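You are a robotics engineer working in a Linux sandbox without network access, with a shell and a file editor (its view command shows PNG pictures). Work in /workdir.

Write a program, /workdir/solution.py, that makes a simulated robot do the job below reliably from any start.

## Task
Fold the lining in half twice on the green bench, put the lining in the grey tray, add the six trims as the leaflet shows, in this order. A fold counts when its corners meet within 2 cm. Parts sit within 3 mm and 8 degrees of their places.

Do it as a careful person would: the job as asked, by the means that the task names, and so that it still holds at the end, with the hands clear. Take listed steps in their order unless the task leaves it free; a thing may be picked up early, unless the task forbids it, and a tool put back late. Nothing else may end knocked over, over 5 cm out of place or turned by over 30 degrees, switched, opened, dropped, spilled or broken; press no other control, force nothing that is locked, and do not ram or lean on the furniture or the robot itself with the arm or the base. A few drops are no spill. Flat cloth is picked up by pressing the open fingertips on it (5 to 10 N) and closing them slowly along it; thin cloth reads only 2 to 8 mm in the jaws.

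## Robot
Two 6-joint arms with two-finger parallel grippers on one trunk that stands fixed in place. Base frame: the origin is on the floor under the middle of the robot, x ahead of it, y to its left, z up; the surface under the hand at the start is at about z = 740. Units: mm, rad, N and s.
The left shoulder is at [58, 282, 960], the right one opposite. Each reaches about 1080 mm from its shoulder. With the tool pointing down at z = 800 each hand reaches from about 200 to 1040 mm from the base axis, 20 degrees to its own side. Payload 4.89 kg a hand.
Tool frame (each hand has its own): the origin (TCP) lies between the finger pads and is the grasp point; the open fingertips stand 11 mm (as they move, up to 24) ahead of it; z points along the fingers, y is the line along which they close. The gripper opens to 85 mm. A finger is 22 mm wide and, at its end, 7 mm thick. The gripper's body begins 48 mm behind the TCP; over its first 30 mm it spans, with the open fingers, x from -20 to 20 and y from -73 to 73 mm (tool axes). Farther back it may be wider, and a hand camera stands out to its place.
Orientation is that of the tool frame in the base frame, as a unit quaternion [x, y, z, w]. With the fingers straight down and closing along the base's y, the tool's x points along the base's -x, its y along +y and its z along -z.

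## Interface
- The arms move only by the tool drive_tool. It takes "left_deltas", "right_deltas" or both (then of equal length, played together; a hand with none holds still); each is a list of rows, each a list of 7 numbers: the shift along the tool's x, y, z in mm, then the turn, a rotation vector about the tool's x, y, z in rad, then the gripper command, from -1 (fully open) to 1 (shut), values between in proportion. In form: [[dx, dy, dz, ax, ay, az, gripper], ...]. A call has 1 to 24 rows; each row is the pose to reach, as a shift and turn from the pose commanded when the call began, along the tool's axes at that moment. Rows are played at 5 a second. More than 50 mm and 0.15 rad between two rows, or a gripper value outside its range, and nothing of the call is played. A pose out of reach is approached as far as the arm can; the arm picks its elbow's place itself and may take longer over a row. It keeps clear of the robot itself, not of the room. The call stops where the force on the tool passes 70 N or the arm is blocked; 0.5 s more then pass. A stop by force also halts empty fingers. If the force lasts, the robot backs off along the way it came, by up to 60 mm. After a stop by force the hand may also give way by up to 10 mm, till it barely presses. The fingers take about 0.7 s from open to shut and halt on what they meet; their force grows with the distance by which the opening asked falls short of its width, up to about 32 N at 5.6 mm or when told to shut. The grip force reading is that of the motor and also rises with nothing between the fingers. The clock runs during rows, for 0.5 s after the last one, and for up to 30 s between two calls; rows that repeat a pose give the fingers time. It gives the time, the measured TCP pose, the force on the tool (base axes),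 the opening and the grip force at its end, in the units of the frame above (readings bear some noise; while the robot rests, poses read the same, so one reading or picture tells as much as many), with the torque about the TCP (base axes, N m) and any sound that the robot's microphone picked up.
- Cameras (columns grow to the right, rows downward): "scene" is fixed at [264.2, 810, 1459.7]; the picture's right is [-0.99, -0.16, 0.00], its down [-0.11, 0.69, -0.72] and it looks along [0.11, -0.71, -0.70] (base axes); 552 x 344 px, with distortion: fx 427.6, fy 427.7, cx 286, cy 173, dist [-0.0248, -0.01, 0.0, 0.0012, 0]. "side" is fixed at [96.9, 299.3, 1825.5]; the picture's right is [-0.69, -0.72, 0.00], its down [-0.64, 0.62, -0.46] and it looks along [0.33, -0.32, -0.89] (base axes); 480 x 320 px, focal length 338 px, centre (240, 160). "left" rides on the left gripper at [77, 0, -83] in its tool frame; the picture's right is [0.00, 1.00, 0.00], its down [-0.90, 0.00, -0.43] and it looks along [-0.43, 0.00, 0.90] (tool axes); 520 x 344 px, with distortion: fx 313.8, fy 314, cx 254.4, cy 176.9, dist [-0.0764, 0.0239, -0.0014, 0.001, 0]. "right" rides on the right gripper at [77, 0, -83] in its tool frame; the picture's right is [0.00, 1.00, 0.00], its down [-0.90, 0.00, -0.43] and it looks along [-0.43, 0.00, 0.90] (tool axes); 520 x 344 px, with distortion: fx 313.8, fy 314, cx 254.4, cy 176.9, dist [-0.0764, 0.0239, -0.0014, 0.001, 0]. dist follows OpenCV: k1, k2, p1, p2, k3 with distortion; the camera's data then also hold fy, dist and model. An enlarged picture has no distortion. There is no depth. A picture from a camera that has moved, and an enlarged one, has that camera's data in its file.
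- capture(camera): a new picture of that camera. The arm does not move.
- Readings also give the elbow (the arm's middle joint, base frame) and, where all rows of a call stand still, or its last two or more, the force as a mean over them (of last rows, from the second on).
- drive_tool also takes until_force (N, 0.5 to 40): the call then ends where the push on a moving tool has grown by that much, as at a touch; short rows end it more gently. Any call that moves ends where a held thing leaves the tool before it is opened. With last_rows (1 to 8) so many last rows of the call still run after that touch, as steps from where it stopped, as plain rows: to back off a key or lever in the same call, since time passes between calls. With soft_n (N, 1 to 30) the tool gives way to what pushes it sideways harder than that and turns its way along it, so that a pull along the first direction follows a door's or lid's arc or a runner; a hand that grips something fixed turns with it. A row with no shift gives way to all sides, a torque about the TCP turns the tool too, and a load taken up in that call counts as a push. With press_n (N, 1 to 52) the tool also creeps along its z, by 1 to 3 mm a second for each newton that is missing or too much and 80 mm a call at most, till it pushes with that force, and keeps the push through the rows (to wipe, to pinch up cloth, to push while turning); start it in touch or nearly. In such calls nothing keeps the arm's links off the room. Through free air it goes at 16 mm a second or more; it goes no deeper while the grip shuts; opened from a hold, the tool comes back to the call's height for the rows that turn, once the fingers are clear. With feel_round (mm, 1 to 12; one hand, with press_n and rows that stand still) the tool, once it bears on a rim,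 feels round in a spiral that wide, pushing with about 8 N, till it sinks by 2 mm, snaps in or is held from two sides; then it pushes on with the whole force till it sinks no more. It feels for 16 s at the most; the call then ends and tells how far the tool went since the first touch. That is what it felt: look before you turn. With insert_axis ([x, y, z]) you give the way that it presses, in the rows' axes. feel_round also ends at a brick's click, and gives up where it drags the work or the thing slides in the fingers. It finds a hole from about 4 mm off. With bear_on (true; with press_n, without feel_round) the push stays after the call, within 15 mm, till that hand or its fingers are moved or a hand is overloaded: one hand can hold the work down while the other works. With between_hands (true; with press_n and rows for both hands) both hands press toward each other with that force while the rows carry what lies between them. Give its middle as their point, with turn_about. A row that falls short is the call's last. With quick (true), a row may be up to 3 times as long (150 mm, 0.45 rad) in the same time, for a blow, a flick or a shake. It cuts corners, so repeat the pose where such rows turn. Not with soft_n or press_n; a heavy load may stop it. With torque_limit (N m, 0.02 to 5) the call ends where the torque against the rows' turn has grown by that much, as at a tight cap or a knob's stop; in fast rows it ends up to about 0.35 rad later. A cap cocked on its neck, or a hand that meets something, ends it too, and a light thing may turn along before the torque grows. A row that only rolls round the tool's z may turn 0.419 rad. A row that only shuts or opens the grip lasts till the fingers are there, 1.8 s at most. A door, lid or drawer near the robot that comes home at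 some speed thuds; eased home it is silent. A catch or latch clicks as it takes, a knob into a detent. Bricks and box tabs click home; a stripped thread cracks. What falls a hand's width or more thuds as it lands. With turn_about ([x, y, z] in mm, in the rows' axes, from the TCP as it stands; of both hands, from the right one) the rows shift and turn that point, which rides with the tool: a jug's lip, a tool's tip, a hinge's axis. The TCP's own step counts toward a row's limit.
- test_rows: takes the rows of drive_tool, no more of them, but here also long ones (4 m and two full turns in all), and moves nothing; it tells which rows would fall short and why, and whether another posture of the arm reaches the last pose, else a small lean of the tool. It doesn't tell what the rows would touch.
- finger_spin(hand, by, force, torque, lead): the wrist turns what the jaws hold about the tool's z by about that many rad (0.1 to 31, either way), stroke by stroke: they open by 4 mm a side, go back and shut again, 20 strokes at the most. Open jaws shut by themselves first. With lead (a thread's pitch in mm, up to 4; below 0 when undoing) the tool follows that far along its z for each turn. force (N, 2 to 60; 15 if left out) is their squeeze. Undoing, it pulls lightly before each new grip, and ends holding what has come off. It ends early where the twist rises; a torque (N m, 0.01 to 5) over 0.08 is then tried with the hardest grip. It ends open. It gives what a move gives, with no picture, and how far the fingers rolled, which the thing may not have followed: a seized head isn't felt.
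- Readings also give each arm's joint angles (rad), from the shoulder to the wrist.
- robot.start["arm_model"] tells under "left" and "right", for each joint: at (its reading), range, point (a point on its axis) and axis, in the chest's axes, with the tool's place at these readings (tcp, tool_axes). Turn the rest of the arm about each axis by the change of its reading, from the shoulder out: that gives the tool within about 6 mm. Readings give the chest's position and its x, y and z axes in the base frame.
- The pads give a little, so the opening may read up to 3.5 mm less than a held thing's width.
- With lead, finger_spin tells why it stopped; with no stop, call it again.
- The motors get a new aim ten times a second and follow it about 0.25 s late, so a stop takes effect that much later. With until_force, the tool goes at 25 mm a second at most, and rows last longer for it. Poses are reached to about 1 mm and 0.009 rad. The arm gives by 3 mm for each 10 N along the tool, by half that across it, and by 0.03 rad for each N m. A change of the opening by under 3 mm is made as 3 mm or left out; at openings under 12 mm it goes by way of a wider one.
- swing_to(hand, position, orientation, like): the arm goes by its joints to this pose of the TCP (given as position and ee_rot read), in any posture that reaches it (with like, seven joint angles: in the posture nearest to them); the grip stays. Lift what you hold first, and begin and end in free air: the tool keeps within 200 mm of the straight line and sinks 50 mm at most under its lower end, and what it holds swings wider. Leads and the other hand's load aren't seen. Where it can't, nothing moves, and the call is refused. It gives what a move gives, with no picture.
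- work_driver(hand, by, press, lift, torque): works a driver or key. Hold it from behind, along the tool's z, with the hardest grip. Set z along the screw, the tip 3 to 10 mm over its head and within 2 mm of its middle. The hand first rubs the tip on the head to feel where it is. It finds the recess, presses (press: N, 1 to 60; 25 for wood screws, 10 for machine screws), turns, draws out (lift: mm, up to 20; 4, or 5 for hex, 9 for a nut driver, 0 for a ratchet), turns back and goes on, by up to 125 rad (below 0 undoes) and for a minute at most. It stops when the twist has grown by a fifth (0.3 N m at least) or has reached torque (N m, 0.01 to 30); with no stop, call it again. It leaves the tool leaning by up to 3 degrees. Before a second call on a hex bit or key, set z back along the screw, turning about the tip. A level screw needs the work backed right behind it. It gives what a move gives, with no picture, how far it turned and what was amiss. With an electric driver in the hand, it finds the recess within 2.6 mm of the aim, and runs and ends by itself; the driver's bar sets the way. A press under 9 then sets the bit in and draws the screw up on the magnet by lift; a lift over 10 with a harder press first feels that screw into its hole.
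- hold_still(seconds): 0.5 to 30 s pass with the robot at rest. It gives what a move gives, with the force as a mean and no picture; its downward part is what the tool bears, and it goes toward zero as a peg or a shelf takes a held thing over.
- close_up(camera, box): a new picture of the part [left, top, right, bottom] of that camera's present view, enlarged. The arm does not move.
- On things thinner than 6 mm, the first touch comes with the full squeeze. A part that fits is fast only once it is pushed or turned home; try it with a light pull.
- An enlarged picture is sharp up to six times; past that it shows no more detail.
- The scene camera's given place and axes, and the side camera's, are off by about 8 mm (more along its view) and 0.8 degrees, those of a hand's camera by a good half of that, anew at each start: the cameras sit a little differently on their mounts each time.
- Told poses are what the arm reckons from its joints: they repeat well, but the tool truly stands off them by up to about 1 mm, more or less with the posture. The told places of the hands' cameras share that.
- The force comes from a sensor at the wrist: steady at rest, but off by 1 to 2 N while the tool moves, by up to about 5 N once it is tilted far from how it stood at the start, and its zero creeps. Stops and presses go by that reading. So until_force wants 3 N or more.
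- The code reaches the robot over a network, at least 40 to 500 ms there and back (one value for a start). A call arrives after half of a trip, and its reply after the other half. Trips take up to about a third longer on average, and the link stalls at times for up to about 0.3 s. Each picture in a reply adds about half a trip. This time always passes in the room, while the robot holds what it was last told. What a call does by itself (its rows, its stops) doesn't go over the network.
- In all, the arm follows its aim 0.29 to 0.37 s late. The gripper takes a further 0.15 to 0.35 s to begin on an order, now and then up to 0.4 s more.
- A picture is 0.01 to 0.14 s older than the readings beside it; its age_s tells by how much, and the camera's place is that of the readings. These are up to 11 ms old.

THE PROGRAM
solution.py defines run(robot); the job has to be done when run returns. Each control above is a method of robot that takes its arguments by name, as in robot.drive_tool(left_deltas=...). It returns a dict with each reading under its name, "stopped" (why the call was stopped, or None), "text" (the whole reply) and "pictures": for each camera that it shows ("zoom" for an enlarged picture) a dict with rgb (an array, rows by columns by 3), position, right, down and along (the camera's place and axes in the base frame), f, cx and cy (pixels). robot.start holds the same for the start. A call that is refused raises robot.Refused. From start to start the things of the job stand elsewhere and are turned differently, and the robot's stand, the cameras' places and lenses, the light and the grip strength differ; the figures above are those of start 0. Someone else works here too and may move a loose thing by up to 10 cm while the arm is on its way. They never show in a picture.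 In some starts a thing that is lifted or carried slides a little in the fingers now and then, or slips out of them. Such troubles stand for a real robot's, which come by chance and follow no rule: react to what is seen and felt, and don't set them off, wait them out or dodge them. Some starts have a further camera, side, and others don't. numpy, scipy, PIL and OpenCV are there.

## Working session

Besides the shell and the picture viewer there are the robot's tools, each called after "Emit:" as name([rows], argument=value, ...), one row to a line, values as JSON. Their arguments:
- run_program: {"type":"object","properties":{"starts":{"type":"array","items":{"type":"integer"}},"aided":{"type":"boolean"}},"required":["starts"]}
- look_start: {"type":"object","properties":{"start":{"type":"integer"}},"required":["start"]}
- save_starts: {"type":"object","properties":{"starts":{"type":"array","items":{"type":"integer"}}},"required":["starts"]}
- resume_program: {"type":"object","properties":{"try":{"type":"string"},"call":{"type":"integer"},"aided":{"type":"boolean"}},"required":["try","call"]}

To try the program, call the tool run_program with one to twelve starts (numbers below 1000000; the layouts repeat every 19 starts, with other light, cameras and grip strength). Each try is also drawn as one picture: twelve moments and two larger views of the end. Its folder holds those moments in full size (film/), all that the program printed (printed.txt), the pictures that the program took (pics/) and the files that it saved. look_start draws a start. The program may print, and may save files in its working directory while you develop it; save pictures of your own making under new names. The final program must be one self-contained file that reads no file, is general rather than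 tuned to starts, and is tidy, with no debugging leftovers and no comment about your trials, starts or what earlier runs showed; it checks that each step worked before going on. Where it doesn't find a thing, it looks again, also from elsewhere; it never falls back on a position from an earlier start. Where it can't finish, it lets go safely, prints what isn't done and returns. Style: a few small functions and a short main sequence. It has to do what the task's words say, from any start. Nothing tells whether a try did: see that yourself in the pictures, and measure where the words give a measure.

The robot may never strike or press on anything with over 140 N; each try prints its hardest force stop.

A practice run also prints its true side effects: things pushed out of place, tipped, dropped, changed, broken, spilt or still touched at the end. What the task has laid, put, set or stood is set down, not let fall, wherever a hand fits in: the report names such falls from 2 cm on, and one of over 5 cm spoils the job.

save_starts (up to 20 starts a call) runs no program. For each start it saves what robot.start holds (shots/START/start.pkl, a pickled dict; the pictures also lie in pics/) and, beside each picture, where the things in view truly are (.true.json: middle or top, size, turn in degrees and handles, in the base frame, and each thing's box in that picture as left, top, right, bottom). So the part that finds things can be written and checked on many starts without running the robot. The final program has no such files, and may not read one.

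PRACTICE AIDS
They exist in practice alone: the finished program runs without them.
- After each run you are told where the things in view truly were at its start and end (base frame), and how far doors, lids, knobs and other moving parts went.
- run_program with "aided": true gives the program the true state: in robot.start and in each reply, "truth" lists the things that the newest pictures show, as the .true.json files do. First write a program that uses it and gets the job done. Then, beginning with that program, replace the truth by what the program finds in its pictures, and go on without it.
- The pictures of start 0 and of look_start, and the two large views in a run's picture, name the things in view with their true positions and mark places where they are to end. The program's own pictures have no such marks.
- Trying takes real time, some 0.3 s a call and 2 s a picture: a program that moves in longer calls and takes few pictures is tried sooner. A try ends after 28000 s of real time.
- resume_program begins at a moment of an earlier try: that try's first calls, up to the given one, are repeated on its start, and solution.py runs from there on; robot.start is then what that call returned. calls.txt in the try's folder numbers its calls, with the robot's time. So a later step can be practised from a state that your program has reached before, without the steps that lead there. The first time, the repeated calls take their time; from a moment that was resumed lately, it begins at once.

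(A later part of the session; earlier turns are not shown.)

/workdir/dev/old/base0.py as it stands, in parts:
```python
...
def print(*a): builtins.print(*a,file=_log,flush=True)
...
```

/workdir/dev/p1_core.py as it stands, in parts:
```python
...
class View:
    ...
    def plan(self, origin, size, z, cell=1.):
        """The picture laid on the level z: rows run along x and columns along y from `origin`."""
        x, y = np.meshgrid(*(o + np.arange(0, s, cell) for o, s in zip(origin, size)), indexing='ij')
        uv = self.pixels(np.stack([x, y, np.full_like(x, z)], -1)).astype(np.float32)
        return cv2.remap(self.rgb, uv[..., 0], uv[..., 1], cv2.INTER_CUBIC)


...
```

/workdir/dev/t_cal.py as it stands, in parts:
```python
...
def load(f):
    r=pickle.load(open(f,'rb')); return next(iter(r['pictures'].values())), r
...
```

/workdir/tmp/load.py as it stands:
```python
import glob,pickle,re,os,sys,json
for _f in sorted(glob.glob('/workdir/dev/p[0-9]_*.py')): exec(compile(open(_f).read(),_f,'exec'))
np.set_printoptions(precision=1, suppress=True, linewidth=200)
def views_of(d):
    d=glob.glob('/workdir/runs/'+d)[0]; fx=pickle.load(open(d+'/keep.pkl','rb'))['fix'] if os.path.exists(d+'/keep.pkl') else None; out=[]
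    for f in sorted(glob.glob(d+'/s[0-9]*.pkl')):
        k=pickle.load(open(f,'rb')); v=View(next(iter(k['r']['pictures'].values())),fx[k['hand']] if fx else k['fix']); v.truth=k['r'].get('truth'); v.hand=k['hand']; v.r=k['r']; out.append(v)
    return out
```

Emit:
run_program(starts=[380,382,383,384,387,388,389,390,392,393,395,397], aided=true)

```text
start 380: the program ran to its end; ended at 437 s after 230 calls; force stops 2, the hardest at 70 N; side effects: none; picture: runs/055_start380/film.png
truly, at the start (base frame, mm): lining middle [407.0, -355.0, 753.0], its own corners [[380.0, -401.0, 741.0], [317.0, -346.0, 741.0], [361.0, -203.0, 741.0], [522.0, -417.0, 741.0]], 38% lying open; green bench top [620.0, 125.0, 740.0], turned 90.0 degrees; grey tray top [360.0, 170.0, 746.0], turned -90.0 degrees; small webbing roll middle [540.0, 433.0, 761.0], turned -9.0 degrees; small thread cone middle [466.0, 446.0, 788.0], turned -84.0 degrees; zip tape roll middle [418.0, 368.0, 764.0], turned -84.0 degrees; wound bobbin middle [406.0, 421.0, 755.0], turned 35.0 degrees; wound bobbin middle [357.0, 361.0, 755.0], turned -50.0 degrees; strap buckle middle [247.0, 392.0, 755.0], turned 75.0 degrees; tray leaflet middle [690.0, -10.0, 873.0], turned -90.0 degrees; roll of pouch cloth middle [854.0, -400.0, 782.0], turned -180.0 degrees; trims board middle [400.0, 401.0, 747.0], turned -84.0 degrees; roll of pouch cloth middle [969.0, -410.0, 790.0], turned -180.0 degrees; grey tray middle [420.0, 170.0, 774.0], turned -90.0 degrees
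truly, at the end (base frame, mm): lining middle [365.0, 169.0, 749.0], its own corners [[449.0, 101.0, 748.0], [444.0, 99.0, 748.0], [440.0, 97.0, 748.0], [437.0, 98.0, 747.0]], 26% lying open; green bench top [620.0, 125.0, 740.0], turned 90.0 degrees; grey tray top [360.0, 170.0, 746.0], turned -90.0 degrees; small webbing roll middle [540.0, 433.0, 761.0], turned -9.0 degrees; small thread cone middle [466.0, 446.0, 788.0], turned -84.0 degrees; zip tape roll middle [418.0, 368.0, 764.0], turned -84.0 degrees; wound bobbin middle [406.0, 421.0, 755.0], turned 35.0 degrees; wound bobbin middle [357.0, 361.0, 755.0], turned -50.0 degrees; strap buckle middle [247.0, 392.0, 755.0], turned 75.0 degrees; grey tray middle [420.0, 170.0, 774.0], turned -90.0 degrees; trims board middle [400.0, 401.0, 747.0], turned -84.0 degrees; tray leaflet middle [690.0, -10.0, 873.0], turned -90.0 degrees

start 382: the program ran to its end; ended at 352 s after 183 calls; force stops 0; side effects: none; picture: runs/055_start382/film.png
truly, at the start (base frame, mm): lining middle [426.0, -448.0, 758.0], its own corners [[394.0, -480.0, 741.0], [342.0, -437.0, 755.0], [368.0, -394.0, 745.0], [524.0, -515.0, 741.0]], 27% lying open; green bench top [620.0, 125.0, 740.0], turned 90.0 degrees; grey tray top [360.0, 170.0, 746.0], turned -90.0 degrees; small webbing roll middle [582.0, 346.0, 760.0], turned -114.0 degrees; small thread cone middle [529.0, 421.0, 788.0], turned 93.0 degrees; zip tape roll middle [418.0, 372.0, 764.0], turned -18.0 degrees; wound bobbin middle [312.0, 428.0, 755.0], turned -132.0 degrees; wound bobbin middle [407.0, 433.0, 755.0], turned 87.0 degrees; strap buckle middle [295.0, 350.0, 759.0], turned 19.0 degrees; tray leaflet middle [690.0,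 -10.0, 873.0], turned -90.0 degrees; grey tray middle [420.0, 170.0, 774.0], turned -90.0 degrees; trims board middle [415.0, 390.0, 747.0], turned -90.0 degrees
truly, at the end (base frame, mm): lining middle [353.0, 178.0, 749.0], its own corners [[410.0, 91.0, 747.0], [428.0, 111.0, 750.0], [416.0, 91.0, 749.0], [415.0, 92.0, 748.0]], 26% lying open; green bench top [620.0, 125.0, 740.0], turned 90.0 degrees; grey tray top [360.0, 170.0, 746.0], turned -90.0 degrees; small webbing roll middle [582.0, 346.0, 760.0], turned -114.0 degrees; small thread cone middle [529.0, 421.0, 788.0], turned 93.0 degrees; zip tape roll middle [418.0, 372.0, 764.0], turned -18.0 degrees; wound bobbin middle [312.0, 428.0, 755.0], turned -132.0 degrees; wound bobbin middle [407.0, 433.0, 755.0], turned 87.0 degrees; strap buckle middle [295.0, 350.0, 759.0], turned 19.0 degrees; grey tray middle [420.0, 170.0, 774.0], turned -90.0 degrees; trims board middle [415.0, 390.0, 747.0], turned -90.0 degrees; tray leaflet middle [690.0, -10.0, 873.0], turned -90.0 degrees

start 383: the program ran to its end; ended at 495 s after 231 calls; force stops 0; side effects: none; picture: runs/055_start383/film.png
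truly, at the start (base frame, mm): lining middle [524.0, -470.0, 755.0], its own corners [[510.0, -512.0, 741.0], [435.0, -485.0, 744.0], [473.0, -320.0, 741.0], [630.0, -528.0, 741.0]], 36% lying open; green bench top [720.0, 25.0, 740.0], turned 90.0 degrees; grey tray top [460.0, 70.0, 746.0], turned -90.0 degrees; small webbing roll middle [608.0, 373.0, 760.0], turned -4.0 degrees; small thread cone middle [434.0, 339.0, 788.0], turned 68.0 degrees; zip tape roll middle [547.0, 258.0, 764.0], turned -88.0 degrees; wound bobbin middle [497.0, 314.0, 755.0], turned 154.0 degrees; wound bobbin middle [479.0, 265.0, 755.0], turned -88.0 degrees; strap buckle middle [360.0, 263.0, 753.0], turned -165.0 degrees; grey tray middle [520.0, 70.0, 774.0], turned -90.0 degrees; trims board middle [531.0, 292.0, 747.0], turned -88.0 degrees; tray leaflet middle [790.0, -110.0, 873.0], turned -90.0 degrees; roll of pouch cloth middle [954.0, -500.0, 782.0], turned -180.0 degrees
truly, at the end (base frame, mm): lining middle [466.0, 66.0, 749.0], its own corners [[536.0, -10.0, 747.0], [547.0, 3.0, 749.0], [538.0, -13.0, 750.0], [540.0, -8.0, 748.0]], 26% lying open; green bench top [720.0, 25.0, 740.0], turned 90.0 degrees; grey tray top [460.0, 70.0, 746.0], turned -90.0 degrees; small webbing roll middle [608.0, 373.0, 760.0], turned -4.0 degrees; small thread cone middle [434.0, 339.0, 788.0], turned 68.0 degrees; zip tape roll middle [547.0, 258.0, 764.0], turned -88.0 degrees; wound bobbin middle [497.0, 314.0, 755.0], turned 154.0 degrees; wound bobbin middle [479.0, 265.0, 755.0], turned -88.0 degrees; strap buckle middle [360.0, 263.0, 753.0], turned -165.0 degrees; grey tray middle [520.0, 70.0, 774.0], turned -90.0 degrees; trims board middle [531.0, 292.0, 747.0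], turned -88.0 degrees; tray leaflet middle [790.0, -109.0, 873.0], turned -90.0 degrees

start 384: the program ran to its end; ended at 386 s after 221 calls; force stops 2, the hardest at 70 N; side effects: none; picture: runs/055_start384/film.png
truly, at the start (base frame, mm): lining middle [366.0, -433.0, 759.0], its own corners [[320.0, -468.0, 741.0], [298.0, -389.0, 747.0], [323.0, -369.0, 760.0], [451.0, -514.0, 741.0]], 27% lying open; green bench top [620.0, 125.0, 740.0], turned 90.0 degrees; grey tray top [360.0, 170.0, 746.0], turned -90.0 degrees; small webbing roll middle [543.0, 357.0, 761.0], turned 56.0 degrees; small thread cone middle [482.0, 448.0, 788.0], turned -81.0 degrees; zip tape roll middle [435.0, 351.0, 764.0], turned 38.0 degrees; wound bobbin middle [394.0, 424.0, 755.0], turned -47.0 degrees; wound bobbin middle [351.0, 334.0, 755.0], turned 75.0 degrees; strap buckle middle [274.0, 421.0, 759.0], turned -33.0 degrees; tray leaflet middle [691.0, -38.0, 873.0], turned -90.0 degrees; grey tray middle [420.0, 170.0, 774.0], turned -90.0 degrees; trims board middle [396.0, 383.0, 747.0], turned -91.0 degrees; roll of pouch cloth middle [854.0, -400.0, 782.0], turned -180.0 degrees
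truly, at the end (base frame, mm): lining middle [365.0, 171.0, 749.0], its own corners [[443.0, 100.0, 747.0], [446.0, 104.0, 750.0], [439.0, 95.0, 748.0], [444.0, 101.0, 748.0]], 25% lying open; green bench top [620.0, 125.0, 740.0], turned 90.0 degrees; grey tray top [360.0, 170.0, 746.0], turned -90.0 degrees; small webbing roll middle [543.0, 357.0, 761.0], turned 56.0 degrees; small thread cone middle [482.0, 448.0, 788.0], turned -81.0 degrees; zip tape roll middle [435.0, 351.0, 764.0], turned 38.0 degrees; wound bobbin middle [394.0, 424.0, 755.0], turned -47.0 degrees; wound bobbin middle [351.0, 334.0, 755.0], turned 75.0 degrees; strap buckle middle [274.0, 421.0, 759.0], turned -33.0 degrees; grey tray middle [420.0, 170.0, 774.0], turned -90.0 degrees; trims board middle [396.0, 383.0, 747.0], turned -91.0 degrees; tray leaflet middle [691.0, -38.0, 873.0], turned -90.0 degrees

start 387: the program ran to its end; ended at 364 s after 235 calls; force stops 0; side effects: none; picture: runs/055_start387/film.png
truly, at the start (base frame, mm): lining middle [359.0, -552.0, 758.0], its own corners [[320.0, -564.0, 741.0], [282.0, -499.0, 750.0], [344.0, -476.0, 791.0], [409.0, -661.0, 741.0]], 29% lying open; green bench top [620.0, 25.0, 740.0], turned 90.0 degrees; grey tray top [360.0, 70.0, 746.0], turned -90.0 degrees; small webbing roll middle [563.0, 351.0, 761.0], turned -111.0 degrees; small thread cone middle [469.0, 332.0, 788.0], turned -87.0 degrees; zip tape roll middle [418.0, 257.0, 764.0], turned -87.0 degrees; wound bobbin middle [400.0, 317.0, 755.0], turned -38.0 degrees; wound bobbin middle [350.0, 264.0, 755.0], turned -87.0 degrees; strap buckle middle [271.0, 353.0, 755.0], turned 64.0 degrees; grey tray middle [420.0, 70.0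, 774.0], turned -90.0 degrees; trims board middle [401.0, 291.0, 747.0], turned -87.0 degrees; tray leaflet middle [690.0, -110.0, 873.0], turned -90.0 degrees
truly, at the end (base frame, mm): lining middle [417.0, -452.0, 741.0], its own corners [[218.0, -545.0, 741.0], [322.0, -251.0, 741.0], [619.0, -353.0, 741.0], [513.0, -652.0, 741.0]], 100% lying open; green bench top [620.0, 25.0, 740.0], turned 90.0 degrees; grey tray top [360.0, 70.0, 746.0], turned -90.0 degrees; small webbing roll middle [563.0, 351.0, 761.0], turned -111.0 degrees; small thread cone middle [469.0, 332.0, 788.0], turned -87.0 degrees; zip tape roll middle [418.0, 257.0, 764.0], turned -87.0 degrees; wound bobbin middle [400.0, 317.0, 755.0], turned -38.0 degrees; wound bobbin middle [350.0, 264.0, 755.0], turned -87.0 degrees; strap buckle middle [271.0, 353.0, 755.0], turned 64.0 degrees; trims board middle [401.0, 291.0, 747.0], turned -87.0 degrees

start 388: the program ran to its end; ended at 351 s after 198 calls; force stops 0; side effects: none; picture: runs/055_start388/film.png
truly, at the start (base frame, mm): lining middle [442.0, -526.0, 756.0], its own corners [[397.0, -546.0, 741.0], [368.0, -474.0, 748.0], [443.0, -446.0, 747.0], [493.0, -634.0, 741.0]], 32% lying open; green bench top [670.0, 75.0, 740.0], turned 90.0 degrees; grey tray top [410.0, 120.0, 746.0], turned -90.0 degrees; small webbing roll middle [634.0, 401.0, 759.0], turned -174.0 degrees; small thread cone middle [489.0, 402.0, 788.0], turned -18.0 degrees; zip tape roll middle [480.0, 305.0, 764.0], turned -90.0 degrees; wound bobbin middle [418.0, 344.0, 755.0], turned 171.0 degrees; wound bobbin middle [373.0, 383.0, 755.0], turned -103.0 degrees; strap buckle middle [565.0, 313.0, 755.0], turned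 3.0 degrees; tray leaflet middle [740.0, -60.0, 873.0], turned -90.0 degrees; trims board middle [465.0, 340.0, 747.0], turned -90.0 degrees; grey tray middle [470.0, 120.0, 774.0], turned -90.0 degrees; roll of pouch cloth middle [904.0, -450.0, 782.0], turned -180.0 degrees
truly, at the end (base frame, mm): lining middle [426.0, 125.0, 750.0], its own corners [[503.0, 62.0, 747.0], [509.0, 82.0, 764.0], [507.0, 55.0, 750.0], [509.0, 66.0, 747.0]], 26% lying open; green bench top [670.0, 75.0, 740.0], turned 90.0 degrees; grey tray top [410.0, 120.0, 746.0], turned -90.0 degrees; small webbing roll middle [634.0, 401.0, 759.0], turned -174.0 degrees; small thread cone middle [489.0, 402.0, 788.0], turned -18.0 degrees; zip tape roll middle [480.0, 305.0, 764.0], turned -90.0 degrees; wound bobbin middle [418.0, 344.0, 755.0], turned 171.0 degrees; wound bobbin middle [373.0, 383.0, 755.0], turned -103.0 degrees; strap buckle middle [565.0, 313.0, 755.0], turned 3.0 degrees; grey tray middle [470.0, 120.0, 774.0], turned -90.0 degrees; trims board middle [465.0, 340.0, 747.0], turned -90.0 degrees; tray leaflet middle [740.0, -60.0, 873.0], turned -90.0 degrees

start 389: the program ran to its end; ended at 368 s after 183 calls; force stops 0; side effects: none; picture: runs/055_start389/film.png
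truly, at the start (base frame, mm): lining middle [388.0, -389.0, 755.0], its own corners [[360.0, -418.0, 741.0], [299.0, -371.0, 745.0], [355.0, -286.0, 741.0], [481.0, -476.0, 741.0]], 32% lying open; green bench top [620.0, 175.0, 740.0], turned 90.0 degrees; grey tray top [360.0, 220.0, 746.0], turned -90.0 degrees; small webbing roll middle [570.0, 451.0, 761.0], turned 163.0 degrees; small thread cone middle [461.0, 476.0, 788.0], turned -113.0 degrees; zip tape roll middle [417.0, 391.0, 764.0], turned -4.0 degrees; wound bobbin middle [399.0, 465.0, 755.0], turned 105.0 degrees; wound bobbin middle [362.0, 415.0, 755.0], turned -90.0 degrees; strap buckle middle [279.0, 424.0, 759.0], turned 163.0 degrees; tray leaflet middle [690.0, 40.0, 873.0], turned -90.0 degrees; trims board middle [415.0, 440.0, 747.0], turned -90.0 degrees; roll of pouch cloth middle [854.0, -350.0, 782.0], turned -180.0 degrees; grey tray middle [420.0, 220.0, 774.0], turned -90.0 degrees
truly, at the end (base frame, mm): lining middle [363.0, 211.0, 749.0], its own corners [[430.0, 130.0, 747.0], [439.0, 147.0, 750.0], [429.0, 126.0, 750.0], [433.0, 128.0, 749.0]], 26% lying open; green bench top [620.0, 175.0, 740.0], turned 90.0 degrees; grey tray top [360.0, 220.0, 746.0], turned -90.0 degrees; small webbing roll middle [570.0, 451.0, 761.0], turned 163.0 degrees; small thread cone middle [461.0, 476.0, 788.0], turned -113.0 degrees; zip tape roll middle [417.0, 391.0, 764.0], turned -4.0 degrees; wound bobbin middle [399.0, 465.0, 755.0], turned 105.0 degrees; wound bobbin middle [362.0, 415.0, 755.0], turned -90.0 degrees; strap buckle middle [279.0, 424.0, 759.0], turned 163.0 degrees; grey tray middle [420.0, 220.0, 774.0], turned -90.0 degrees; trims board middle [415.0, 440.0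, 747.0], turned -90.0 degrees; tray leaflet middle [690.0, 40.0, 873.0], turned -90.0 degrees

start 390: the program ran to its end; ended at 369 s after 194 calls; force stops 0; side effects: none; picture: runs/055_start390/film.png
truly, at the start (base frame, mm): lining middle [487.0, -411.0, 754.0], its own corners [[447.0, -431.0, 741.0], [411.0, -368.0, 745.0], [550.0, -257.0, 741.0], [549.0, -514.0, 741.0]], 37% lying open; green bench top [670.0, 75.0, 740.0], turned 90.0 degrees; grey tray top [410.0, 120.0, 746.0], turned -90.0 degrees; small webbing roll middle [603.0, 414.0, 760.0], turned 78.0 degrees; small thread cone middle [338.0, 397.0, 788.0], turned 24.0 degrees; zip tape roll middle [472.0, 302.0, 764.0], turned -90.0 degrees; wound bobbin middle [466.0, 378.0, 755.0], turned 28.0 degrees; wound bobbin middle [405.0, 376.0, 755.0], turned 53.0 degrees; strap buckle middle [303.0, 286.0, 755.0], turned 1.0 degrees; tray leaflet middle [740.0, -60.0, 873.0], turned -90.0 degrees; grey tray middle [470.0, 120.0, 774.0], turned -90.0 degrees; trims board middle [457.0, 337.0, 747.0], turned -90.0 degrees; roll of pouch cloth middle [904.0, -450.0, 782.0], turned -180.0 degrees
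truly, at the end (base frame, mm): lining middle [403.0, 121.0, 749.0], its own corners [[467.0, 39.0, 747.0], [481.0, 55.0, 750.0], [469.0, 38.0, 748.0], [470.0, 41.0, 747.0]], 26% lying open; green bench top [670.0, 75.0, 740.0], turned 90.0 degrees; grey tray top [410.0, 120.0, 746.0], turned -90.0 degrees; small webbing roll middle [603.0, 414.0, 760.0], turned 78.0 degrees; small thread cone middle [338.0, 397.0, 788.0], turned 24.0 degrees; zip tape roll middle [472.0, 302.0, 764.0], turned -90.0 degrees; wound bobbin middle [466.0, 378.0, 755.0], turned 28.0 degrees; wound bobbin middle [405.0, 376.0, 755.0], turned 53.0 degrees; strap buckle middle [303.0, 286.0, 755.0], turned 1.0 degrees; grey tray middle [470.0, 120.0, 774.0], turned -90.0 degrees; trims board middle [457.0, 337.0, 747.0], turned -90.0 degrees; tray leaflet middle [740.0, -60.0, 873.0], turned -90.0 degrees

start 392: the program ran to its end; ended at 206 s after 110 calls; force stops 0; side effects: none; picture: runs/055_start392/film.png
truly, at the start (base frame, mm): lining middle [437.0, -505.0, 757.0], its own corners [[404.0, -528.0, 741.0], [350.0, -473.0, 741.0], [394.0, -463.0, 773.0], [513.0, -596.0, 741.0]], 28% lying open; green bench top [670.0, 75.0, 740.0], turned 90.0 degrees; grey tray top [410.0, 120.0, 746.0], turned -90.0 degrees; small webbing roll middle [490.0, 392.0, 761.0], turned 176.0 degrees; small thread cone middle [588.0, 473.0, 759.0], turned -164.0 degrees; zip tape roll middle [501.0, 302.0, 764.0], turned 120.0 degrees; wound bobbin middle [412.0, 380.0, 755.0], turned -90.0 degrees; wound bobbin middle [409.0, 332.0, 755.0], turned 83.0 degrees; strap buckle middle [327.0, 366.0, 759.0], turned 7.0 degrees; tray leaflet middle [740.0, -60.0,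 873.0], turned -90.0 degrees; grey tray middle [470.0, 120.0, 774.0], turned -90.0 degrees; trims board middle [465.0, 340.0, 747.0], turned -90.0 degrees
truly, at the end (base frame, mm): lining middle [437.0, -228.0, 742.0], its own corners [[507.0, -382.0, 741.0], [489.0, -67.0, 741.0], [528.0, -76.0, 741.0], [507.0, -392.0, 743.0]], 52% lying open; green bench top [670.0, 75.0, 740.0], turned 90.0 degrees; grey tray top [410.0, 120.0, 746.0], turned -90.0 degrees; small webbing roll middle [490.0, 392.0, 761.0], turned 176.0 degrees; small thread cone middle [588.0, 473.0, 759.0], turned -164.0 degrees; zip tape roll middle [501.0, 302.0, 764.0], turned 120.0 degrees; wound bobbin middle [412.0, 380.0, 755.0], turned -90.0 degrees; wound bobbin middle [409.0, 332.0, 755.0], turned 83.0 degrees; strap buckle middle [327.0, 366.0, 759.0], turned 7.0 degrees; trims board middle [465.0, 340.0, 747.0], turned -90.0 degrees; tray leaflet middle [740.0, -60.0, 873.0], turned -90.0 degrees; grey tray middle [470.0, 120.0, 774.0], turned -90.0 degrees

start 393: the program ran to its end; ended at 333 s after 177 calls; force stops 0; side effects: none; picture: runs/055_start393/film.png
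truly, at the start (base frame, mm): lining middle [448.0, -456.0, 754.0], its own corners [[422.0, -498.0, 741.0], [353.0, -455.0, 741.0], [413.0, -302.0, 741.0], [549.0, -519.0, 741.0]], 37% lying open; green bench top [620.0, 125.0, 740.0], turned 90.0 degrees; grey tray top [360.0, 170.0, 746.0], turned -90.0 degrees; small webbing roll middle [539.0, 377.0, 761.0], turned 18.0 degrees; small thread cone middle [550.0, 485.0, 784.0], turned 137.0 degrees; zip tape roll middle [397.0, 363.0, 764.0], turned 83.0 degrees; wound bobbin middle [425.0, 426.0, 755.0], turned 8.0 degrees; wound bobbin middle [328.0, 362.0, 755.0], turned -126.0 degrees; strap buckle middle [265.0, 361.0, 755.0], turned -177.0 degrees; tray leaflet middle [690.0, -10.0, 873.0], turned -90.0 degrees; grey tray middle [420.0, 170.0, 774.0], turned -90.0 degrees; trims board middle [414.0, 404.0, 747.0], turned -94.0 degrees; roll of pouch cloth middle [854.0, -400.0, 782.0], turned -180.0 degrees
truly, at the end (base frame, mm): lining middle [354.0, 169.0, 750.0], its own corners [[426.0, 91.0, 747.0], [421.0, 84.0, 747.0], [430.0, 99.0, 750.0], [423.0, 92.0, 748.0]], 26% lying open; green bench top [620.0, 125.0, 740.0], turned 90.0 degrees; grey tray top [360.0, 170.0, 746.0], turned -90.0 degrees; small webbing roll middle [539.0, 377.0, 761.0], turned 18.0 degrees; small thread cone middle [550.0, 485.0, 784.0], turned 137.0 degrees; zip tape roll middle [397.0, 363.0, 764.0], turned 83.0 degrees; wound bobbin middle [425.0, 426.0, 755.0], turned 8.0 degrees; wound bobbin middle [328.0, 362.0, 755.0], turned -126.0 degrees; strap buckle middle [265.0, 361.0, 755.0], turned -177.0 degrees; grey tray middle [420.0, 170.0, 774.0], turned -90.0 degrees; trims board middle [414.0, 404.0, 747.0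], turned -94.0 degrees; tray leaflet middle [690.0, -10.0, 873.0], turned -90.0 degrees

start 395: the program ran to its end; ended at 330 s after 165 calls; force stops 0; side effects: none; picture: runs/055_start395/film.png
truly, at the start (base frame, mm): lining middle [479.0, -492.0, 757.0], its own corners [[443.0, -518.0, 741.0], [434.0, -497.0, 758.0], [440.0, -371.0, 741.0], [587.0, -550.0, 741.0]], 31% lying open; green bench top [670.0, 75.0, 740.0], turned 90.0 degrees; grey tray top [410.0, 120.0, 746.0], turned -90.0 degrees; small webbing roll middle [611.0, 299.0, 761.0], turned -123.0 degrees; small thread cone middle [539.0, 429.0, 784.0], turned -84.0 degrees; zip tape roll middle [480.0, 305.0, 764.0], turned -90.0 degrees; wound bobbin middle [370.0, 293.0, 755.0], turned 114.0 degrees; wound bobbin middle [411.0, 358.0, 755.0], turned -111.0 degrees; strap buckle middle [332.0, 344.0, 760.0], turned -177.0 degrees; grey tray middle [470.0, 120.0, 774.0], turned -90.0 degrees; tray leaflet middle [740.0, -60.0, 873.0], turned -90.0 degrees; trims board middle [465.0, 340.0, 747.0], turned -90.0 degrees
truly, at the end (base frame, mm): lining middle [408.0, 121.0, 751.0], its own corners [[472.0, 38.0, 747.0], [482.0, 66.0, 750.0], [484.0, 41.0, 750.0], [475.0, 40.0, 748.0]], 25% lying open; green bench top [670.0, 75.0, 740.0], turned 90.0 degrees; grey tray top [410.0, 120.0, 746.0], turned -90.0 degrees; small webbing roll middle [611.0, 299.0, 761.0], turned -123.0 degrees; small thread cone middle [539.0, 429.0, 784.0], turned -84.0 degrees; zip tape roll middle [480.0, 305.0, 764.0], turned -90.0 degrees; wound bobbin middle [370.0, 293.0, 755.0], turned 114.0 degrees; wound bobbin middle [411.0, 358.0, 755.0], turned -111.0 degrees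; strap buckle middle [332.0, 344.0, 760.0], turned -177.0 degrees; grey tray middle [470.0, 120.0, 774.0], turned -90.0 degrees; trims board middle [465.0, 340.0, 747.0], turned -90.0 degrees; tray leaflet middle [740.0, -60.0, 873.0], turned -90.0 degrees

start 397: the program ran to its end; ended at 383 s after 189 calls; force stops 0; side effects: none; picture: runs/055_start397/film.png
truly, at the start (base frame, mm): lining middle [485.0, -383.0, 756.0], its own corners [[445.0, -404.0, 741.0], [433.0, -383.0, 754.0], [452.0, -308.0, 743.0], [557.0, -458.0, 741.0]], 26% lying open; green bench top [620.0, 125.0, 740.0], turned 90.0 degrees; grey tray top [360.0, 170.0, 746.0], turned -90.0 degrees; small webbing roll middle [543.0, 357.0, 761.0], turned -89.0 degrees; small thread cone middle [447.0, 481.0, 784.0], turned -148.0 degrees; zip tape roll middle [425.0, 341.0, 764.0], turned -79.0 degrees; wound bobbin middle [363.0, 428.0, 755.0], turned -89.0 degrees; wound bobbin middle [364.0, 363.0, 755.0], turned -89.0 degrees; strap buckle middle [275.0, 368.0, 758.0], turned 126.0 degrees; tray leaflet middle [692.0, -66.0, 873.0], turned -90.0 degrees; roll of pouch cloth middle [854.0, -400.0, 782.0], turned -180.0 degrees; grey tray middle [420.0, 170.0, 774.0], turned -90.0 degrees; trims board middle [417.0, 389.0, 747.0], turned -89.0 degrees; roll of pouch cloth middle [969.0, -410.0, 790.0], turned -180.0 degrees
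truly, at the end (base frame, mm): lining middle [355.0, 167.0, 749.0], its own corners [[426.0, 86.0, 747.0], [424.0, 98.0, 751.0], [416.0, 81.0, 751.0], [428.0, 87.0, 748.0]], 26% lying open; green bench top [620.0, 125.0, 740.0], turned 90.0 degrees; grey tray top [360.0, 170.0, 746.0], turned -90.0 degrees; small webbing roll middle [543.0, 357.0, 761.0], turned -89.0 degrees; small thread cone middle [447.0, 481.0, 784.0], turned -148.0 degrees; zip tape roll middle [425.0, 341.0, 764.0], turned -79.0 degrees; wound bobbin middle [363.0, 428.0, 755.0], turned -89.0 degrees; wound bobbin middle [364.0, 363.0, 755.0], turned -89.0 degrees; strap buckle middle [275.0, 368.0, 758.0], turned 126.0 degrees; grey tray middle [420.0, 170.0, 774.0], turned -90.0 degrees; trims board middle [417.0, 389.0, 747.0], turned -89.0 degrees; tray leaflet middle [692.0, -66.0, 873.0], turned -90.0 degrees
```

```bash
cd /workdir; tmp/res 055
```

```text
== 380 0 acts: pppppTppTxTxTT
 flat [294, 251, 289, 313] open 0.93 top 766.0 {}
 strip True [312, 2, 315, 5] open 0.5 top 754.0 {}
 packet  size[168.8 162.2] fill 0.964 rot 7 [[5, 1, 1], [0, -1, 0], [-1, -2, 0], [-4, 2, 0]] at [ 500 -196 741] spread 10 top 759.0
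 tray  size[166.9 159. ] fill 0.968 rot 3 [[6, 2, 0], [1, 0, 0], [-2, -1, 0], [-5, 0, 0]] at [442 98 747] spread 12 top 760.0
== 382 0 acts: pppppppT
 flat [306, 308, 317, 315] open 0.99 top 746.0 {}
 strip True [6, 314, 8, 318] open 0.52 top 753.0 {}
 packet  size[170.2 158.6] fill 0.934 rot 13 [[-5, -2, 0], [7, 9, 2], [0, -9, 0], [0, 2, 0]] at [ 502 -200 741] spread 19 top 763.0
 tray  size[167.9 160. ] fill 0.922 rot -7 [[-7, -5, -1], [10, 14, 1], [-1, -5, 0], [-2, -4, 0]] at [417 96 748] spread 27 top 767.0
== 383 1 acts: pppppppppTppT
 flat [283, 258, 318, 306] open 0.97 top 762.0 {}
 strip True [6, 315, 5, 316] open 0.5 top 753.0 {}
 packet  size[163.2 163.4] fill 0.944 rot 16 [[-4, 1, -1], [6, 4, 1], [-1, -10, 1], [0, 5, -1]] at [ 518 -247 742] spread 16 top 762.0
 tray  size[162.3 158. ] fill 0.947 rot -0 [[-4, -3, -1], [6, 10, 0], [-2, -6, 1], [0, -1, 0]] at [540 -7 748] spread 18 top 768.0
== 384 0 acts: pxpppppppTTxT
 flat [315, 310, 315, 303] open 0.96 top 755.0 {}
 strip True [2, 312, 8, 317] open 0.52 top 751.0 {}
 packet  size[163. 164.] fill 0.953 rot 12 [[-2, 3, 0], [4, 1, 2], [-1, -9, 0], [-1, 5, 0]] at [ 503 -208 741] spread 15 top 760.0
 tray  size[161.4 159.7] fill 0.953 rot 2 [[0, 0, -1], [3, 4, 1], [-4, -5, 0], [1, 1, 0]] at [443 100 748] spread 11 top 776.0
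== 387 1 acts: ppppppTTTTTpTTTTTTTTx
 FAILED the lining could not be spread flat l[ 449.4 380.3 1079.6] F[ 0.5 -0.4 0.5] g85.2/0.0 r[ 512.8 -441.9 1152.6] F[-0.8 -0.1 -0.5] g85.2/0.0
== 388 0 acts: ppppppTTT
 flat [304, 310, 316, 314] open 0.99 top 747.0 {}
 strip True [7, 311, 8, 317] open 0.52 top 754.0 {}
 packet  size[163.3 167.8] fill 0.941 rot 16 [[-3, 4, -1], [4, 0, 2], [-3, -14, 0], [2, 8, -1]] at [ 494 -198 742] spread 23 top 761.0
 tray  size[160.4 163. ] fill 0.957 rot 8 [[-4, -4, -5], [2, 15, 12], [0, -11, -2], [2, 0, -5]] at [507 66 752] spread 30 top 773.0
== 389 1 acts: pppppppT
 flat [309, 306, 283, 314] open 0.97 top 755.0 {}
 strip True [6, 312, 6, 316] open 0.52 top 752.0 {}
 packet  size[162.9 163.9] fill 0.959 rot 10 [[-2, 3, -1], [3, 1, 1], [-3, -5, 0], [1, 0, 0]] at [ 500 -173 742] spread 9 top 761.0
 tray  size[162.3 162.2] fill 0.965 rot -2 [[-2, -2, -2], [6, 14, 1], [-3, -6, 1], [0, -4, 0]] at [432 132 749] spread 23 top 771.0
== 390 0 acts: ppppppTpT
 flat [309, 311, 307, 302] open 0.96 top 757.0 {}
 strip True [4, 315, 4, 315] open 0.5 top 754.0 {}
 packet  size[170.6 157.9] fill 0.943 rot 14 [[-3, 0, -1], [7, 5, 2], [-1, -7, 0], [-1, 1, -1]] at [ 497 -193 742] spread 16 top 761.0
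 tray  size[164.8 159.5] fill 0.957 rot -2 [[-4, -4, -1], [9, 11, 2], [-2, -5, 0], [-1, -2, -1]] at [471 43 748] spread 21 top 767.0
== 392 0 acts: ppppp
 flat [310, 303, 163, 301] open 0.84 top 762.0 {}
 strip False [10, 315, 40, 316] open 0.52 top 756.0 {}
== 393 1 acts: ppppppp
 flat [312, 302, 304, 313] open 0.97 top 755.0 {}
 strip True [313, 9, 314, 11] open 0.51 top 756.0 {}
 packet  size[163.1 163.2] fill 0.977 rot 11 [[0, -3, -1], [-4, 3, -1], [4, -1, 1], [0, 0, 0]] at [ 491 -196 742] spread 10 top 757.0
 tray  size[165.2 159.2] fill 0.960 rot -2 [[1, 0, -1], [-4, -7, -1], [5, 7, 2], [-2, 0, 0]] at [425 91 748] spread 17 top 772.0
== 395 1 acts: pppppp
 flat [310, 309, 315, 315] open 0.98 top 746.0 {}
 strip True [5, 315, 6, 317] open 0.5 top 754.0 {}
 packet  size[171. 161.3] fill 0.955 rot 14 [[-7, -5, 0], [7, 11, 1], [3, -3, 0], [-2, -1, 0]] at [ 500 -200 741] spread 22 top 760.0
 tray  size[164. 155.8] fill 0.923 rot -3 [[-6, -8, -1], [3, 19, 1], [5, -5, 1], [-3, -6, 0]] at [478 46 748] spread 29 top 775.0
== 397 1 acts: pppppppp
 flat [314, 246, 236, 306] open 0.95 top 783.0 {}
 strip True [4, 313, 6, 316] open 0.53 top 754.0 {}
 packet  size[167.8 157.6] fill 0.951 rot 10 [[0, -1, -1], [2, 4, 2], [-3, -7, 0], [1, 4, -1]] at [ 496 -205 742] spread 12 top 762.0
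 tray  size[160.3 161.2] fill 0.959 rot -3 [[2, -2, -2], [0, 10, 1], [-7, -7, 1], [4, -1, -1]] at [423 88 749] spread 18 top 767.0
```

```bash
cd /workdir; for s in 380 382 383 384 388 389 390 393 395 397; do echo == $s; grep -E "REL spine|NOTE (corner|held|down|tail)" runs/055_start$s/log.txt | sed -E 's/array//g; s/ +/ /g; s/ TRUE.*//; s/ r\[.*//; s/l\[[^]]*\] F\[[^]]*\]//' | cut -c1-130; done; python3 - <<'E'
import cv2,glob,numpy as np
exec(open('/workdir/tmp/load.py').read())
rows=[[],[]]
for s in (380,382,388,389,390,393,395):
    vs=views_of(f'055_start{s}')
    for k,(v,z) in enumerate(((vs[-5],745),(vs[-1],750))):
        c=np.array([t for t in v.truth if t['name']=='lining'][0]['centre'][:2]); im=v.plan(c-100,[200,200],z,1.)[::-1,::-1,::-1].copy(); rows[k].append(im)
cv2.imwrite('/workdir/tmp/a.png',np.vstack([np.hstack(r) for r in rows]))
E
```

```text
== 380
 NOTE corner [488.8 -15.7 778.7] 0 0 [423.6 -80.6 887.3]
 NOTE held [([-30.4, -5.7, -19.7]), ([-32.6, 0.6, -23.2])]  g2.1/34.4
 NOTE tail [ 497.5 -206.8] 2.022943347819393 106.21489310743225 [30.1 21.7]
 NOTE down [([-27.7, -20.7, -1.8]), ([-30.7, -3.6, -17.9])]  g2.1/33.6
REL spine  g2.9/33.7 [[6, 1, 0], [1, -1, 0], [-1, -2, 0], [-5, 1, 0]] at [ 502 -195 741] spread 12 top 764.0
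REL spine  g2.9/34.2 [[6, 2, 0], [1, 0, 0], [-2, -1, 0], [-5, 0, 0]] at [442 98 747] spread 12 top 774.0
== 382
 NOTE corner [491.8 -24.1 776.1] 1 17 [421.5 -86.5 886.7]
 NOTE held [([-32.8, 1.6, -18.4]), ([-29.9, -3.7, -30.2])]  g2.0/30.1
 NOTE tail [ 502.4 -209.9] 8.439434778010984 108.8650602625653 [30.2 21.4]
 NOTE down [([-24.6, -24.3, -4.1]), ([-31.3, 8. , -16.5])]  g2.3/30.5
REL spine  g9.9/32.0 [[-5, -2, 0], [6, 8, 2], [0, -8, 0], [0, 1, 0]] at [ 503 -204 741] spread 18 top 764.0
REL spine  g4.0/11.5 [[-7, -5, -1], [10, 15, 1], [-1, -5, 0], [-2, -3, 0]] at [417 96 748] spread 27 top 789.0
== 383
 NOTE corner [ 515.1 -116.7 759.2] 0 13 [ 436.6 -176.5 868.1]
 NOTE held [([-31.2, 0. , -18.4]), ([-29.3, -3.3, -26.7])]  g2.4/11.5
 NOTE tail [ 518.1 -257. ] 8.312698912441414 111.80739997155723 [30.4 21.5]
 NOTE down [([-24.7, -21.1, 1.9]), ([-19.3, -0.5, -28.4])]  g2.4/12.1
REL spine  g10.1/30.8 [[-5, 0, 0], [6, 3, 0], [0, -9, 1], [-1, 4, 0]] at [ 526 -244 741] spread 14 top 764.0
REL spine  g2.8/6.9 [[-4, -4, -1], [6, 11, 0], [-2, -6, 0], [0, -1, 0]] at [540 -6 748] spread 18 top 777.0
== 384
 NOTE corner [499. -24.1 774.1] 3 12 [423.1 -80.5 887. ]
 NOTE held [([-29.1, 2. , -21.2]), ([-26.5, -3.8, -30.7])]  g2.0/37.6
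 NOTE tail [ 502.3 -209.3] 7.958105130536704 111.91809417138212 [29.7 20.6]
 NOTE down [([-24. , 13.2, -20.5]), ([-19.2, -0.7, -31.4])]  g2.0/38.1
REL spine  g4.5/6.5 [[-1, 2, 0], [3, 2, 2], [-1, -10, 0], [-1, 4, 0]] at [ 506 -207 741] spread 15 top 779.0
REL spine  g3.6/4.0 [[0, 0, -1], [3, 4, 1], [-4, -5, 0], [1, 1, 0]] at [443 100 748] spread 11 top 784.0
== 388
 NOTE corner [495.2 -76.2 764. ] 2 14 [ 423. -132.4 886.7]
 NOTE held [([-25.6, 0.8, -23.3]), ([-23.6, -0.5, -35.3])]  g2.0/43.0
 NOTE tail [ 498.3 -204.3] 10.810790984194892 117.44289520149317 [30.2 20.1]
 NOTE down [([-24.7, -21.5, -1.3]), ([-15.6, 0.2, -30.6])]  g2.0/42.8
REL spine  g3.2/15.3 [[-3, 3, -1], [5, 4, 0], [-3, -14, 1], [2, 7, -1]] at [ 496 -198 742] spread 23 top 787.0
REL spine  g2.0/10.5 [[-4, -4, -4], [2, 15, 11], [0, -10, -2], [2, 0, -4]] at [507 66 751] spread 29 top 795.0
== 389
 NOTE corner [484. 32.3 751.5] 0 0 [417.4 -24.8 868.6]
 NOTE held [([-29.4, -3.9, -19.2]), ([-32.1, 0.7, -18.5])]  g2.1/31.4
 NOTE tail [ 500.9 -175.5] 6.113765630118484 111.99199503439799 [30.2 19.9]
 NOTE down [([-25.1, -1.7, -21. ]), ([-28.3, -19.1, -1.3])]  g2.1/31.7
REL spine  g10.8/30.2 [[-2, 3, -1], [4, 3, 0], [-3, -6, 1], [1, 0, 0]] at [ 503 -175 742] spread 12 top 761.0
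REL spine  g10.8/29.8 [[-2, -2, -2], [6, 14, 1], [-3, -6, 1], [0, -4, 0]] at [432 132 749] spread 23 top 772.0
== 390
 NOTE corner [492.1 -63.3 780.8] 0 0 [ 422.5 -133. 887. ]
 NOTE held [([-32.6, 0.6, -19.8]), ([-30.7, -2.6, -26.6])]  g2.5/11.1
 NOTE tail [ 497. -208.8] 8.588110977220852 108.87554309121109 [29.5 23.6]
 NOTE down [([-23.7, -2.6, -23.3]), ([-27.8, -20.6, -2.9])]  g2.5/10.9
REL spine  g2.8/6.0 [[-3, -2, -1], [5, 10, 2], [0, -8, 0], [-1, 0, -1]] at [ 497 -192 742] spread 20 top 782.0
REL spine  g2.8/5.7 [[-4, -4, -1], [9, 11, 2], [-2, -5, 0], [-1, -2, -1]] at [471 43 748] spread 21 top 791.0
== 393
 NOTE corner [498.5 -14.4 761.3] 0 0 [419.6 -75.9 868. ]
 NOTE held [([-27.5, -3.2, -13.8]), ([-28.9, -1.8, -23.1])]  g2.0/34.3
 NOTE tail [ 488.2 -212.1] 3.1226096979366234 112.09091059361644 [29.3 21.7]
 NOTE down [([-26.7, -4.6, -12.5]), ([-27.3, -17. , 1.2])]  g2.0/34.2
REL spine  g2.4/23.9 [[-1, -4, -1], [-5, 2, -1], [6, 3, 2], [0, 0, 0]] at [ 495 -194 742] spread 11 top 784.0
REL spine  g2.0/39.7 [[0, 0, -1], [-4, -7, -1], [5, 6, 2], [-2, 1, 0]] at [425 91 748] spread 16 top 797.0
== 395
 NOTE corner [490.2 -65.9 765.3] 0 17 [ 416.9 -127.7 868.1]
 NOTE held [([-37.3, 0.6, -13.9]), ([-35. , -4.7, -24.3])]  g2.1/31.2
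 NOTE tail [ 495.4 -215.2] 6.598860462496163 105.9091905744494 [29.5 23.6]
 NOTE down [([-27.7, -25. , -4.2]), ([-32. , -22.6, -3.4])]  g2.1/30.7
REL spine  g2.1/34.0 [[-6, -7, -1], [5, 18, 2], [4, -6, 0], [-2, -5, -1]] at [ 480 -224 742] spread 27 top 766.0
REL spine  g2.1/34.2 [[-5, -8, -1], [1, 21, 1], [5, -4, 0], [-1, -7, 0]] at [477 48 748] spread 30 top 779.0
== 397
 NOTE corner [502.8 -18.7 755.5] 1 0 [418.2 -73.3 866.4]
 NOTE held [([-30.7, -0.7, -15.6]), ([-28.6, -2.9, -24.5])]  g2.5/9.6
 NOTE tail [ 496.6 -216.5] 6.7462151927580445 115.18527393479174 [30.2 20.5]
 NOTE down [([-22.6, -1. , -24.3]), ([-28.5, 8.1, -15.3])]  g2.5/9.9
REL spine  g11.2/27.6 [[0, -1, -1], [2, 5, 2], [-3, -7, 0], [1, 3, -1]] at [ 499 -208 742] spread 13 top 764.0
REL spine  g3.1/6.8 [[2, -2, -2], [0, 10, 1], [-7, -7, 1], [3, -1, -1]] at [423 88 749] spread 18 top 795.0
```

View /workdir/tmp/a.png

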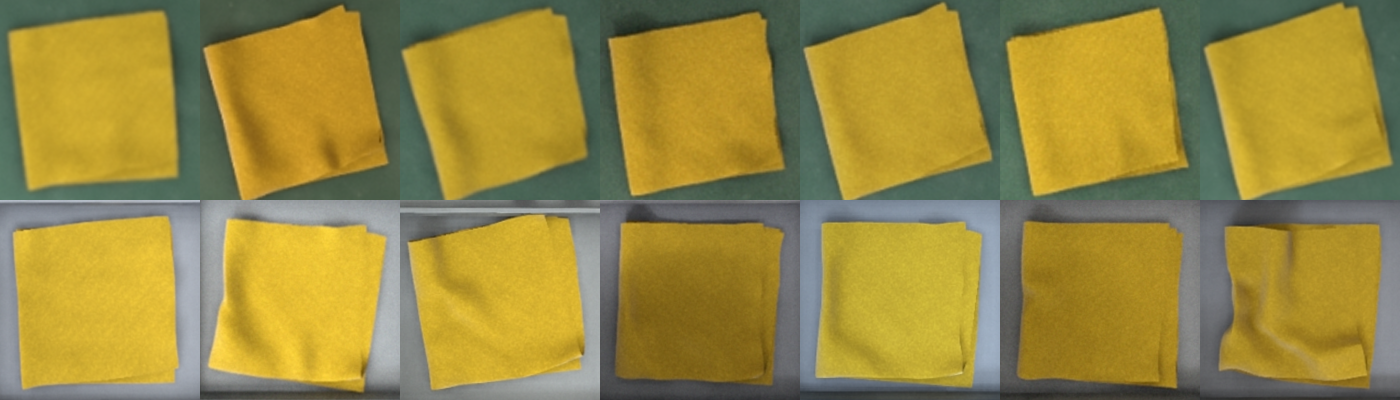

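```bash
cd /workdir; for s in 380 384; do grep -B1 "passed its limit" runs/055_start$s/log.txt | sed -E 's/.*->/->/' | cut -c1-150; done; grep -E "towing_pull|way_to" runs/055_start387/log.txt | sed -E 's/.*\] (\w+).*area ([0-9.]+) c(\[[^]]*\]).*rot (-?[0-9]+).*open [0-9.]+/\1 \2 \3 \4/' | tail -14 | cut -c1-150; grep site runs/055_start387/log.txt; python3 - <<'E'
import cv2,glob,numpy as np
def last(s,idx): 
    f=sorted(glob.glob(f'/workdir/runs/055_start{s}/s[0-9]*.png')); return [cv2.resize(cv2.imread(f[i]),(350,232)) for i in idx]
rows=[last(392,[-3,-2,-1])+last(387,[-3]),last(389,[-3,-2])+last(390,[-3,-2])]
cv2.imwrite('/workdir/tmp/a.png',np.vstack([np.hstack(r) for r in rows]))
E
```

```text
 [ 481.2  -73.6]] 
    !call 123 drive_tool [('press_n', 7)] stopped=stopped in row 8 (right hand): the force on the tool passed its limit at 70 []
--
 [ 490.8  -69.5]] 
    !call 136 drive_tool [('press_n', 7)] stopped=stopped in row 7 (right hand): the force on the tool passed its limit at 70 []
 [ 636.2 -571.6]] 
    !call 54 drive_tool [('press_n', 7)] stopped=stopped in row 7 (right hand): the force on the tool passed its limit at 70 []
--
 [ 491.8 -588.6]] 
    !call 139 drive_tool [('press_n', 7)] stopped=stopped in row 8 (right hand): the force on the tool passed its limit at 70 []
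way_to_fold 1.03 [ 398.3 -422.8] -18  -> ([ 1.  -0.3] 5.9) 
towing_pull 1.03 [ 398.3 -422.8] -18 [ 1.  -0.3]  -> [[ 490.5 -600. ]
way_to_fold 1.03 [ 412.2 -445.6] -18  -> ([ 0.9 -0.3] 6.3) 
towing_pull 1.03 [ 412.2 -445.6] -18 [ 0.9 -0.3]  -> [[ 321.9 -266.1]
way_to_fold 1.03 [ 400.8 -425. ] -18  -> ([ 1.  -0.3] 5.3) 
towing_pull 1.03 [ 400.8 -425. ] -18 [ 1.  -0.3]  -> [[ 491.7 -602.9]
way_to_fold 1.03 [ 414.6 -449. ] -18  -> ([ 0.9 -0.3] 5.3) 
towing_pull 1.03 [ 414.6 -449. ] -18 [ 0.9 -0.3]  -> [[ 326.2 -268.6]
way_to_fold 1.03 [ 403.7 -427.7] -19  -> ([ 0.9 -0.3] 6.3) 
towing_pull 1.03 [ 403.7 -427.7] -19 [ 0.9 -0.3]  -> [[ 493.  -606.2]
way_to_fold 1.03 [ 415.7 -450.3] -19  -> ([ 0.9 -0.3] 5.2) 
towing_pull 1.03 [ 415.7 -450.3] -19 [ 0.9 -0.3]  -> [[ 328.1 -268.7]
way_to_fold 1.03 [ 403.6 -427.6] -19  -> ([ 0.9 -0.3] 6.6) 
towing_pull 1.03 [ 403.6 -427.6] -19 [ 0.9 -0.3]  -> [[ 492.3 -607.1]
site [ 404. -278.] spot [ 440. -482.] wall -826.0
```

View /workdir/tmp/a.png

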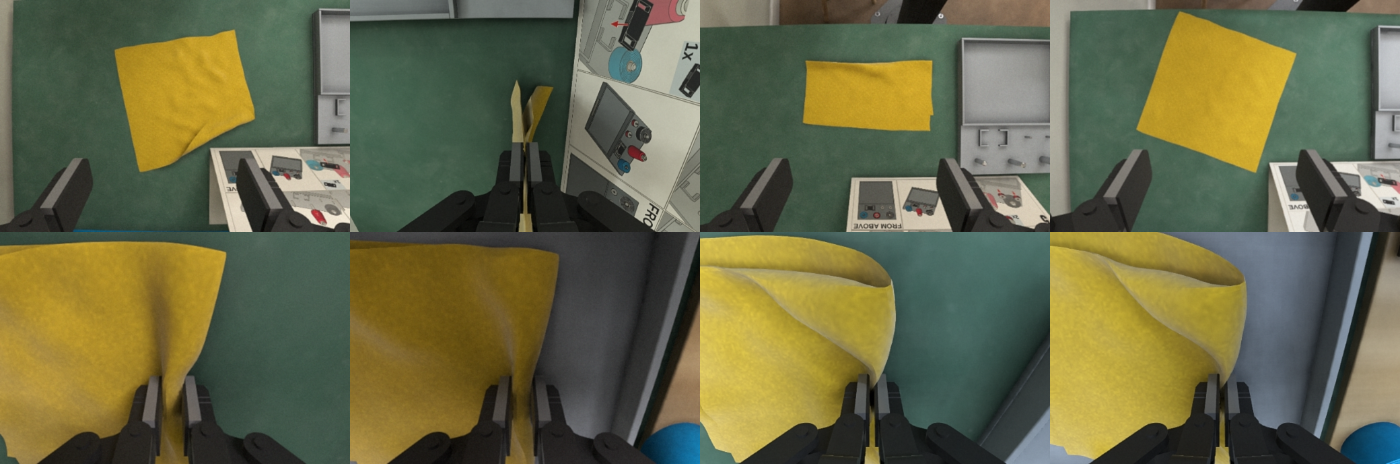

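```bash
cd /workdir; ls runs/055_start380 | grep -v "^s[0-9]" ; grep -E "^ *(12[0-5]|13[4-7])\b" runs/055_start380/calls.txt | cut -c1-400; grep -A3 "passed its limit" runs/055_start380/log.txt | grep put_down | cut -c1-200;  grep -B2 "passed its limit" runs/055_start38[04]/log.txt | grep -o "\-> \[\[.*"; grep -h "\] slide" runs/055_*/log.txt | python3 -c "
import sys,re,numpy as np
L=[]
for l in sys.stdin:
    m=re.findall(r'\[ *([-\d.]+) +([-\d.]+) *\]',l); a=np.array(m[:2],float); L.append(np.linalg.norm(a[1]-a[0]))
print(np.histogram(L,[0,50,70,90,110,130,160,220]))"
```

```text
calls.txt
film
film.png
keep.pkl
log.txt
pics
printed.txt
solution.py
120 206.4 s drive_tool
121 208.1 s drive_tool
122 210.2 s drive_tool
123 212.3 s drive_tool
124 215.0 s drive_tool
125 216.3 s drive_tool
134 230.5 s drive_tool
135 232.5 s drive_tool
136 234.6 s drive_tool
137 237.3 s drive_tool
[123-125 s23 t216 r259] put_down   ->  
[136-138 s25 t239 r283] put_down   ->  
-> [[ 373.6 -218. ]
-> [[ 379.8 -211.3]
-> [[ 439.7 -497.5]
-> [[ 414.  -525.7]
(array([44, 24, 11,  7,  2,  3, 21]), array([  0,  50,  70,  90, 110, 130, 160, 220]))
```

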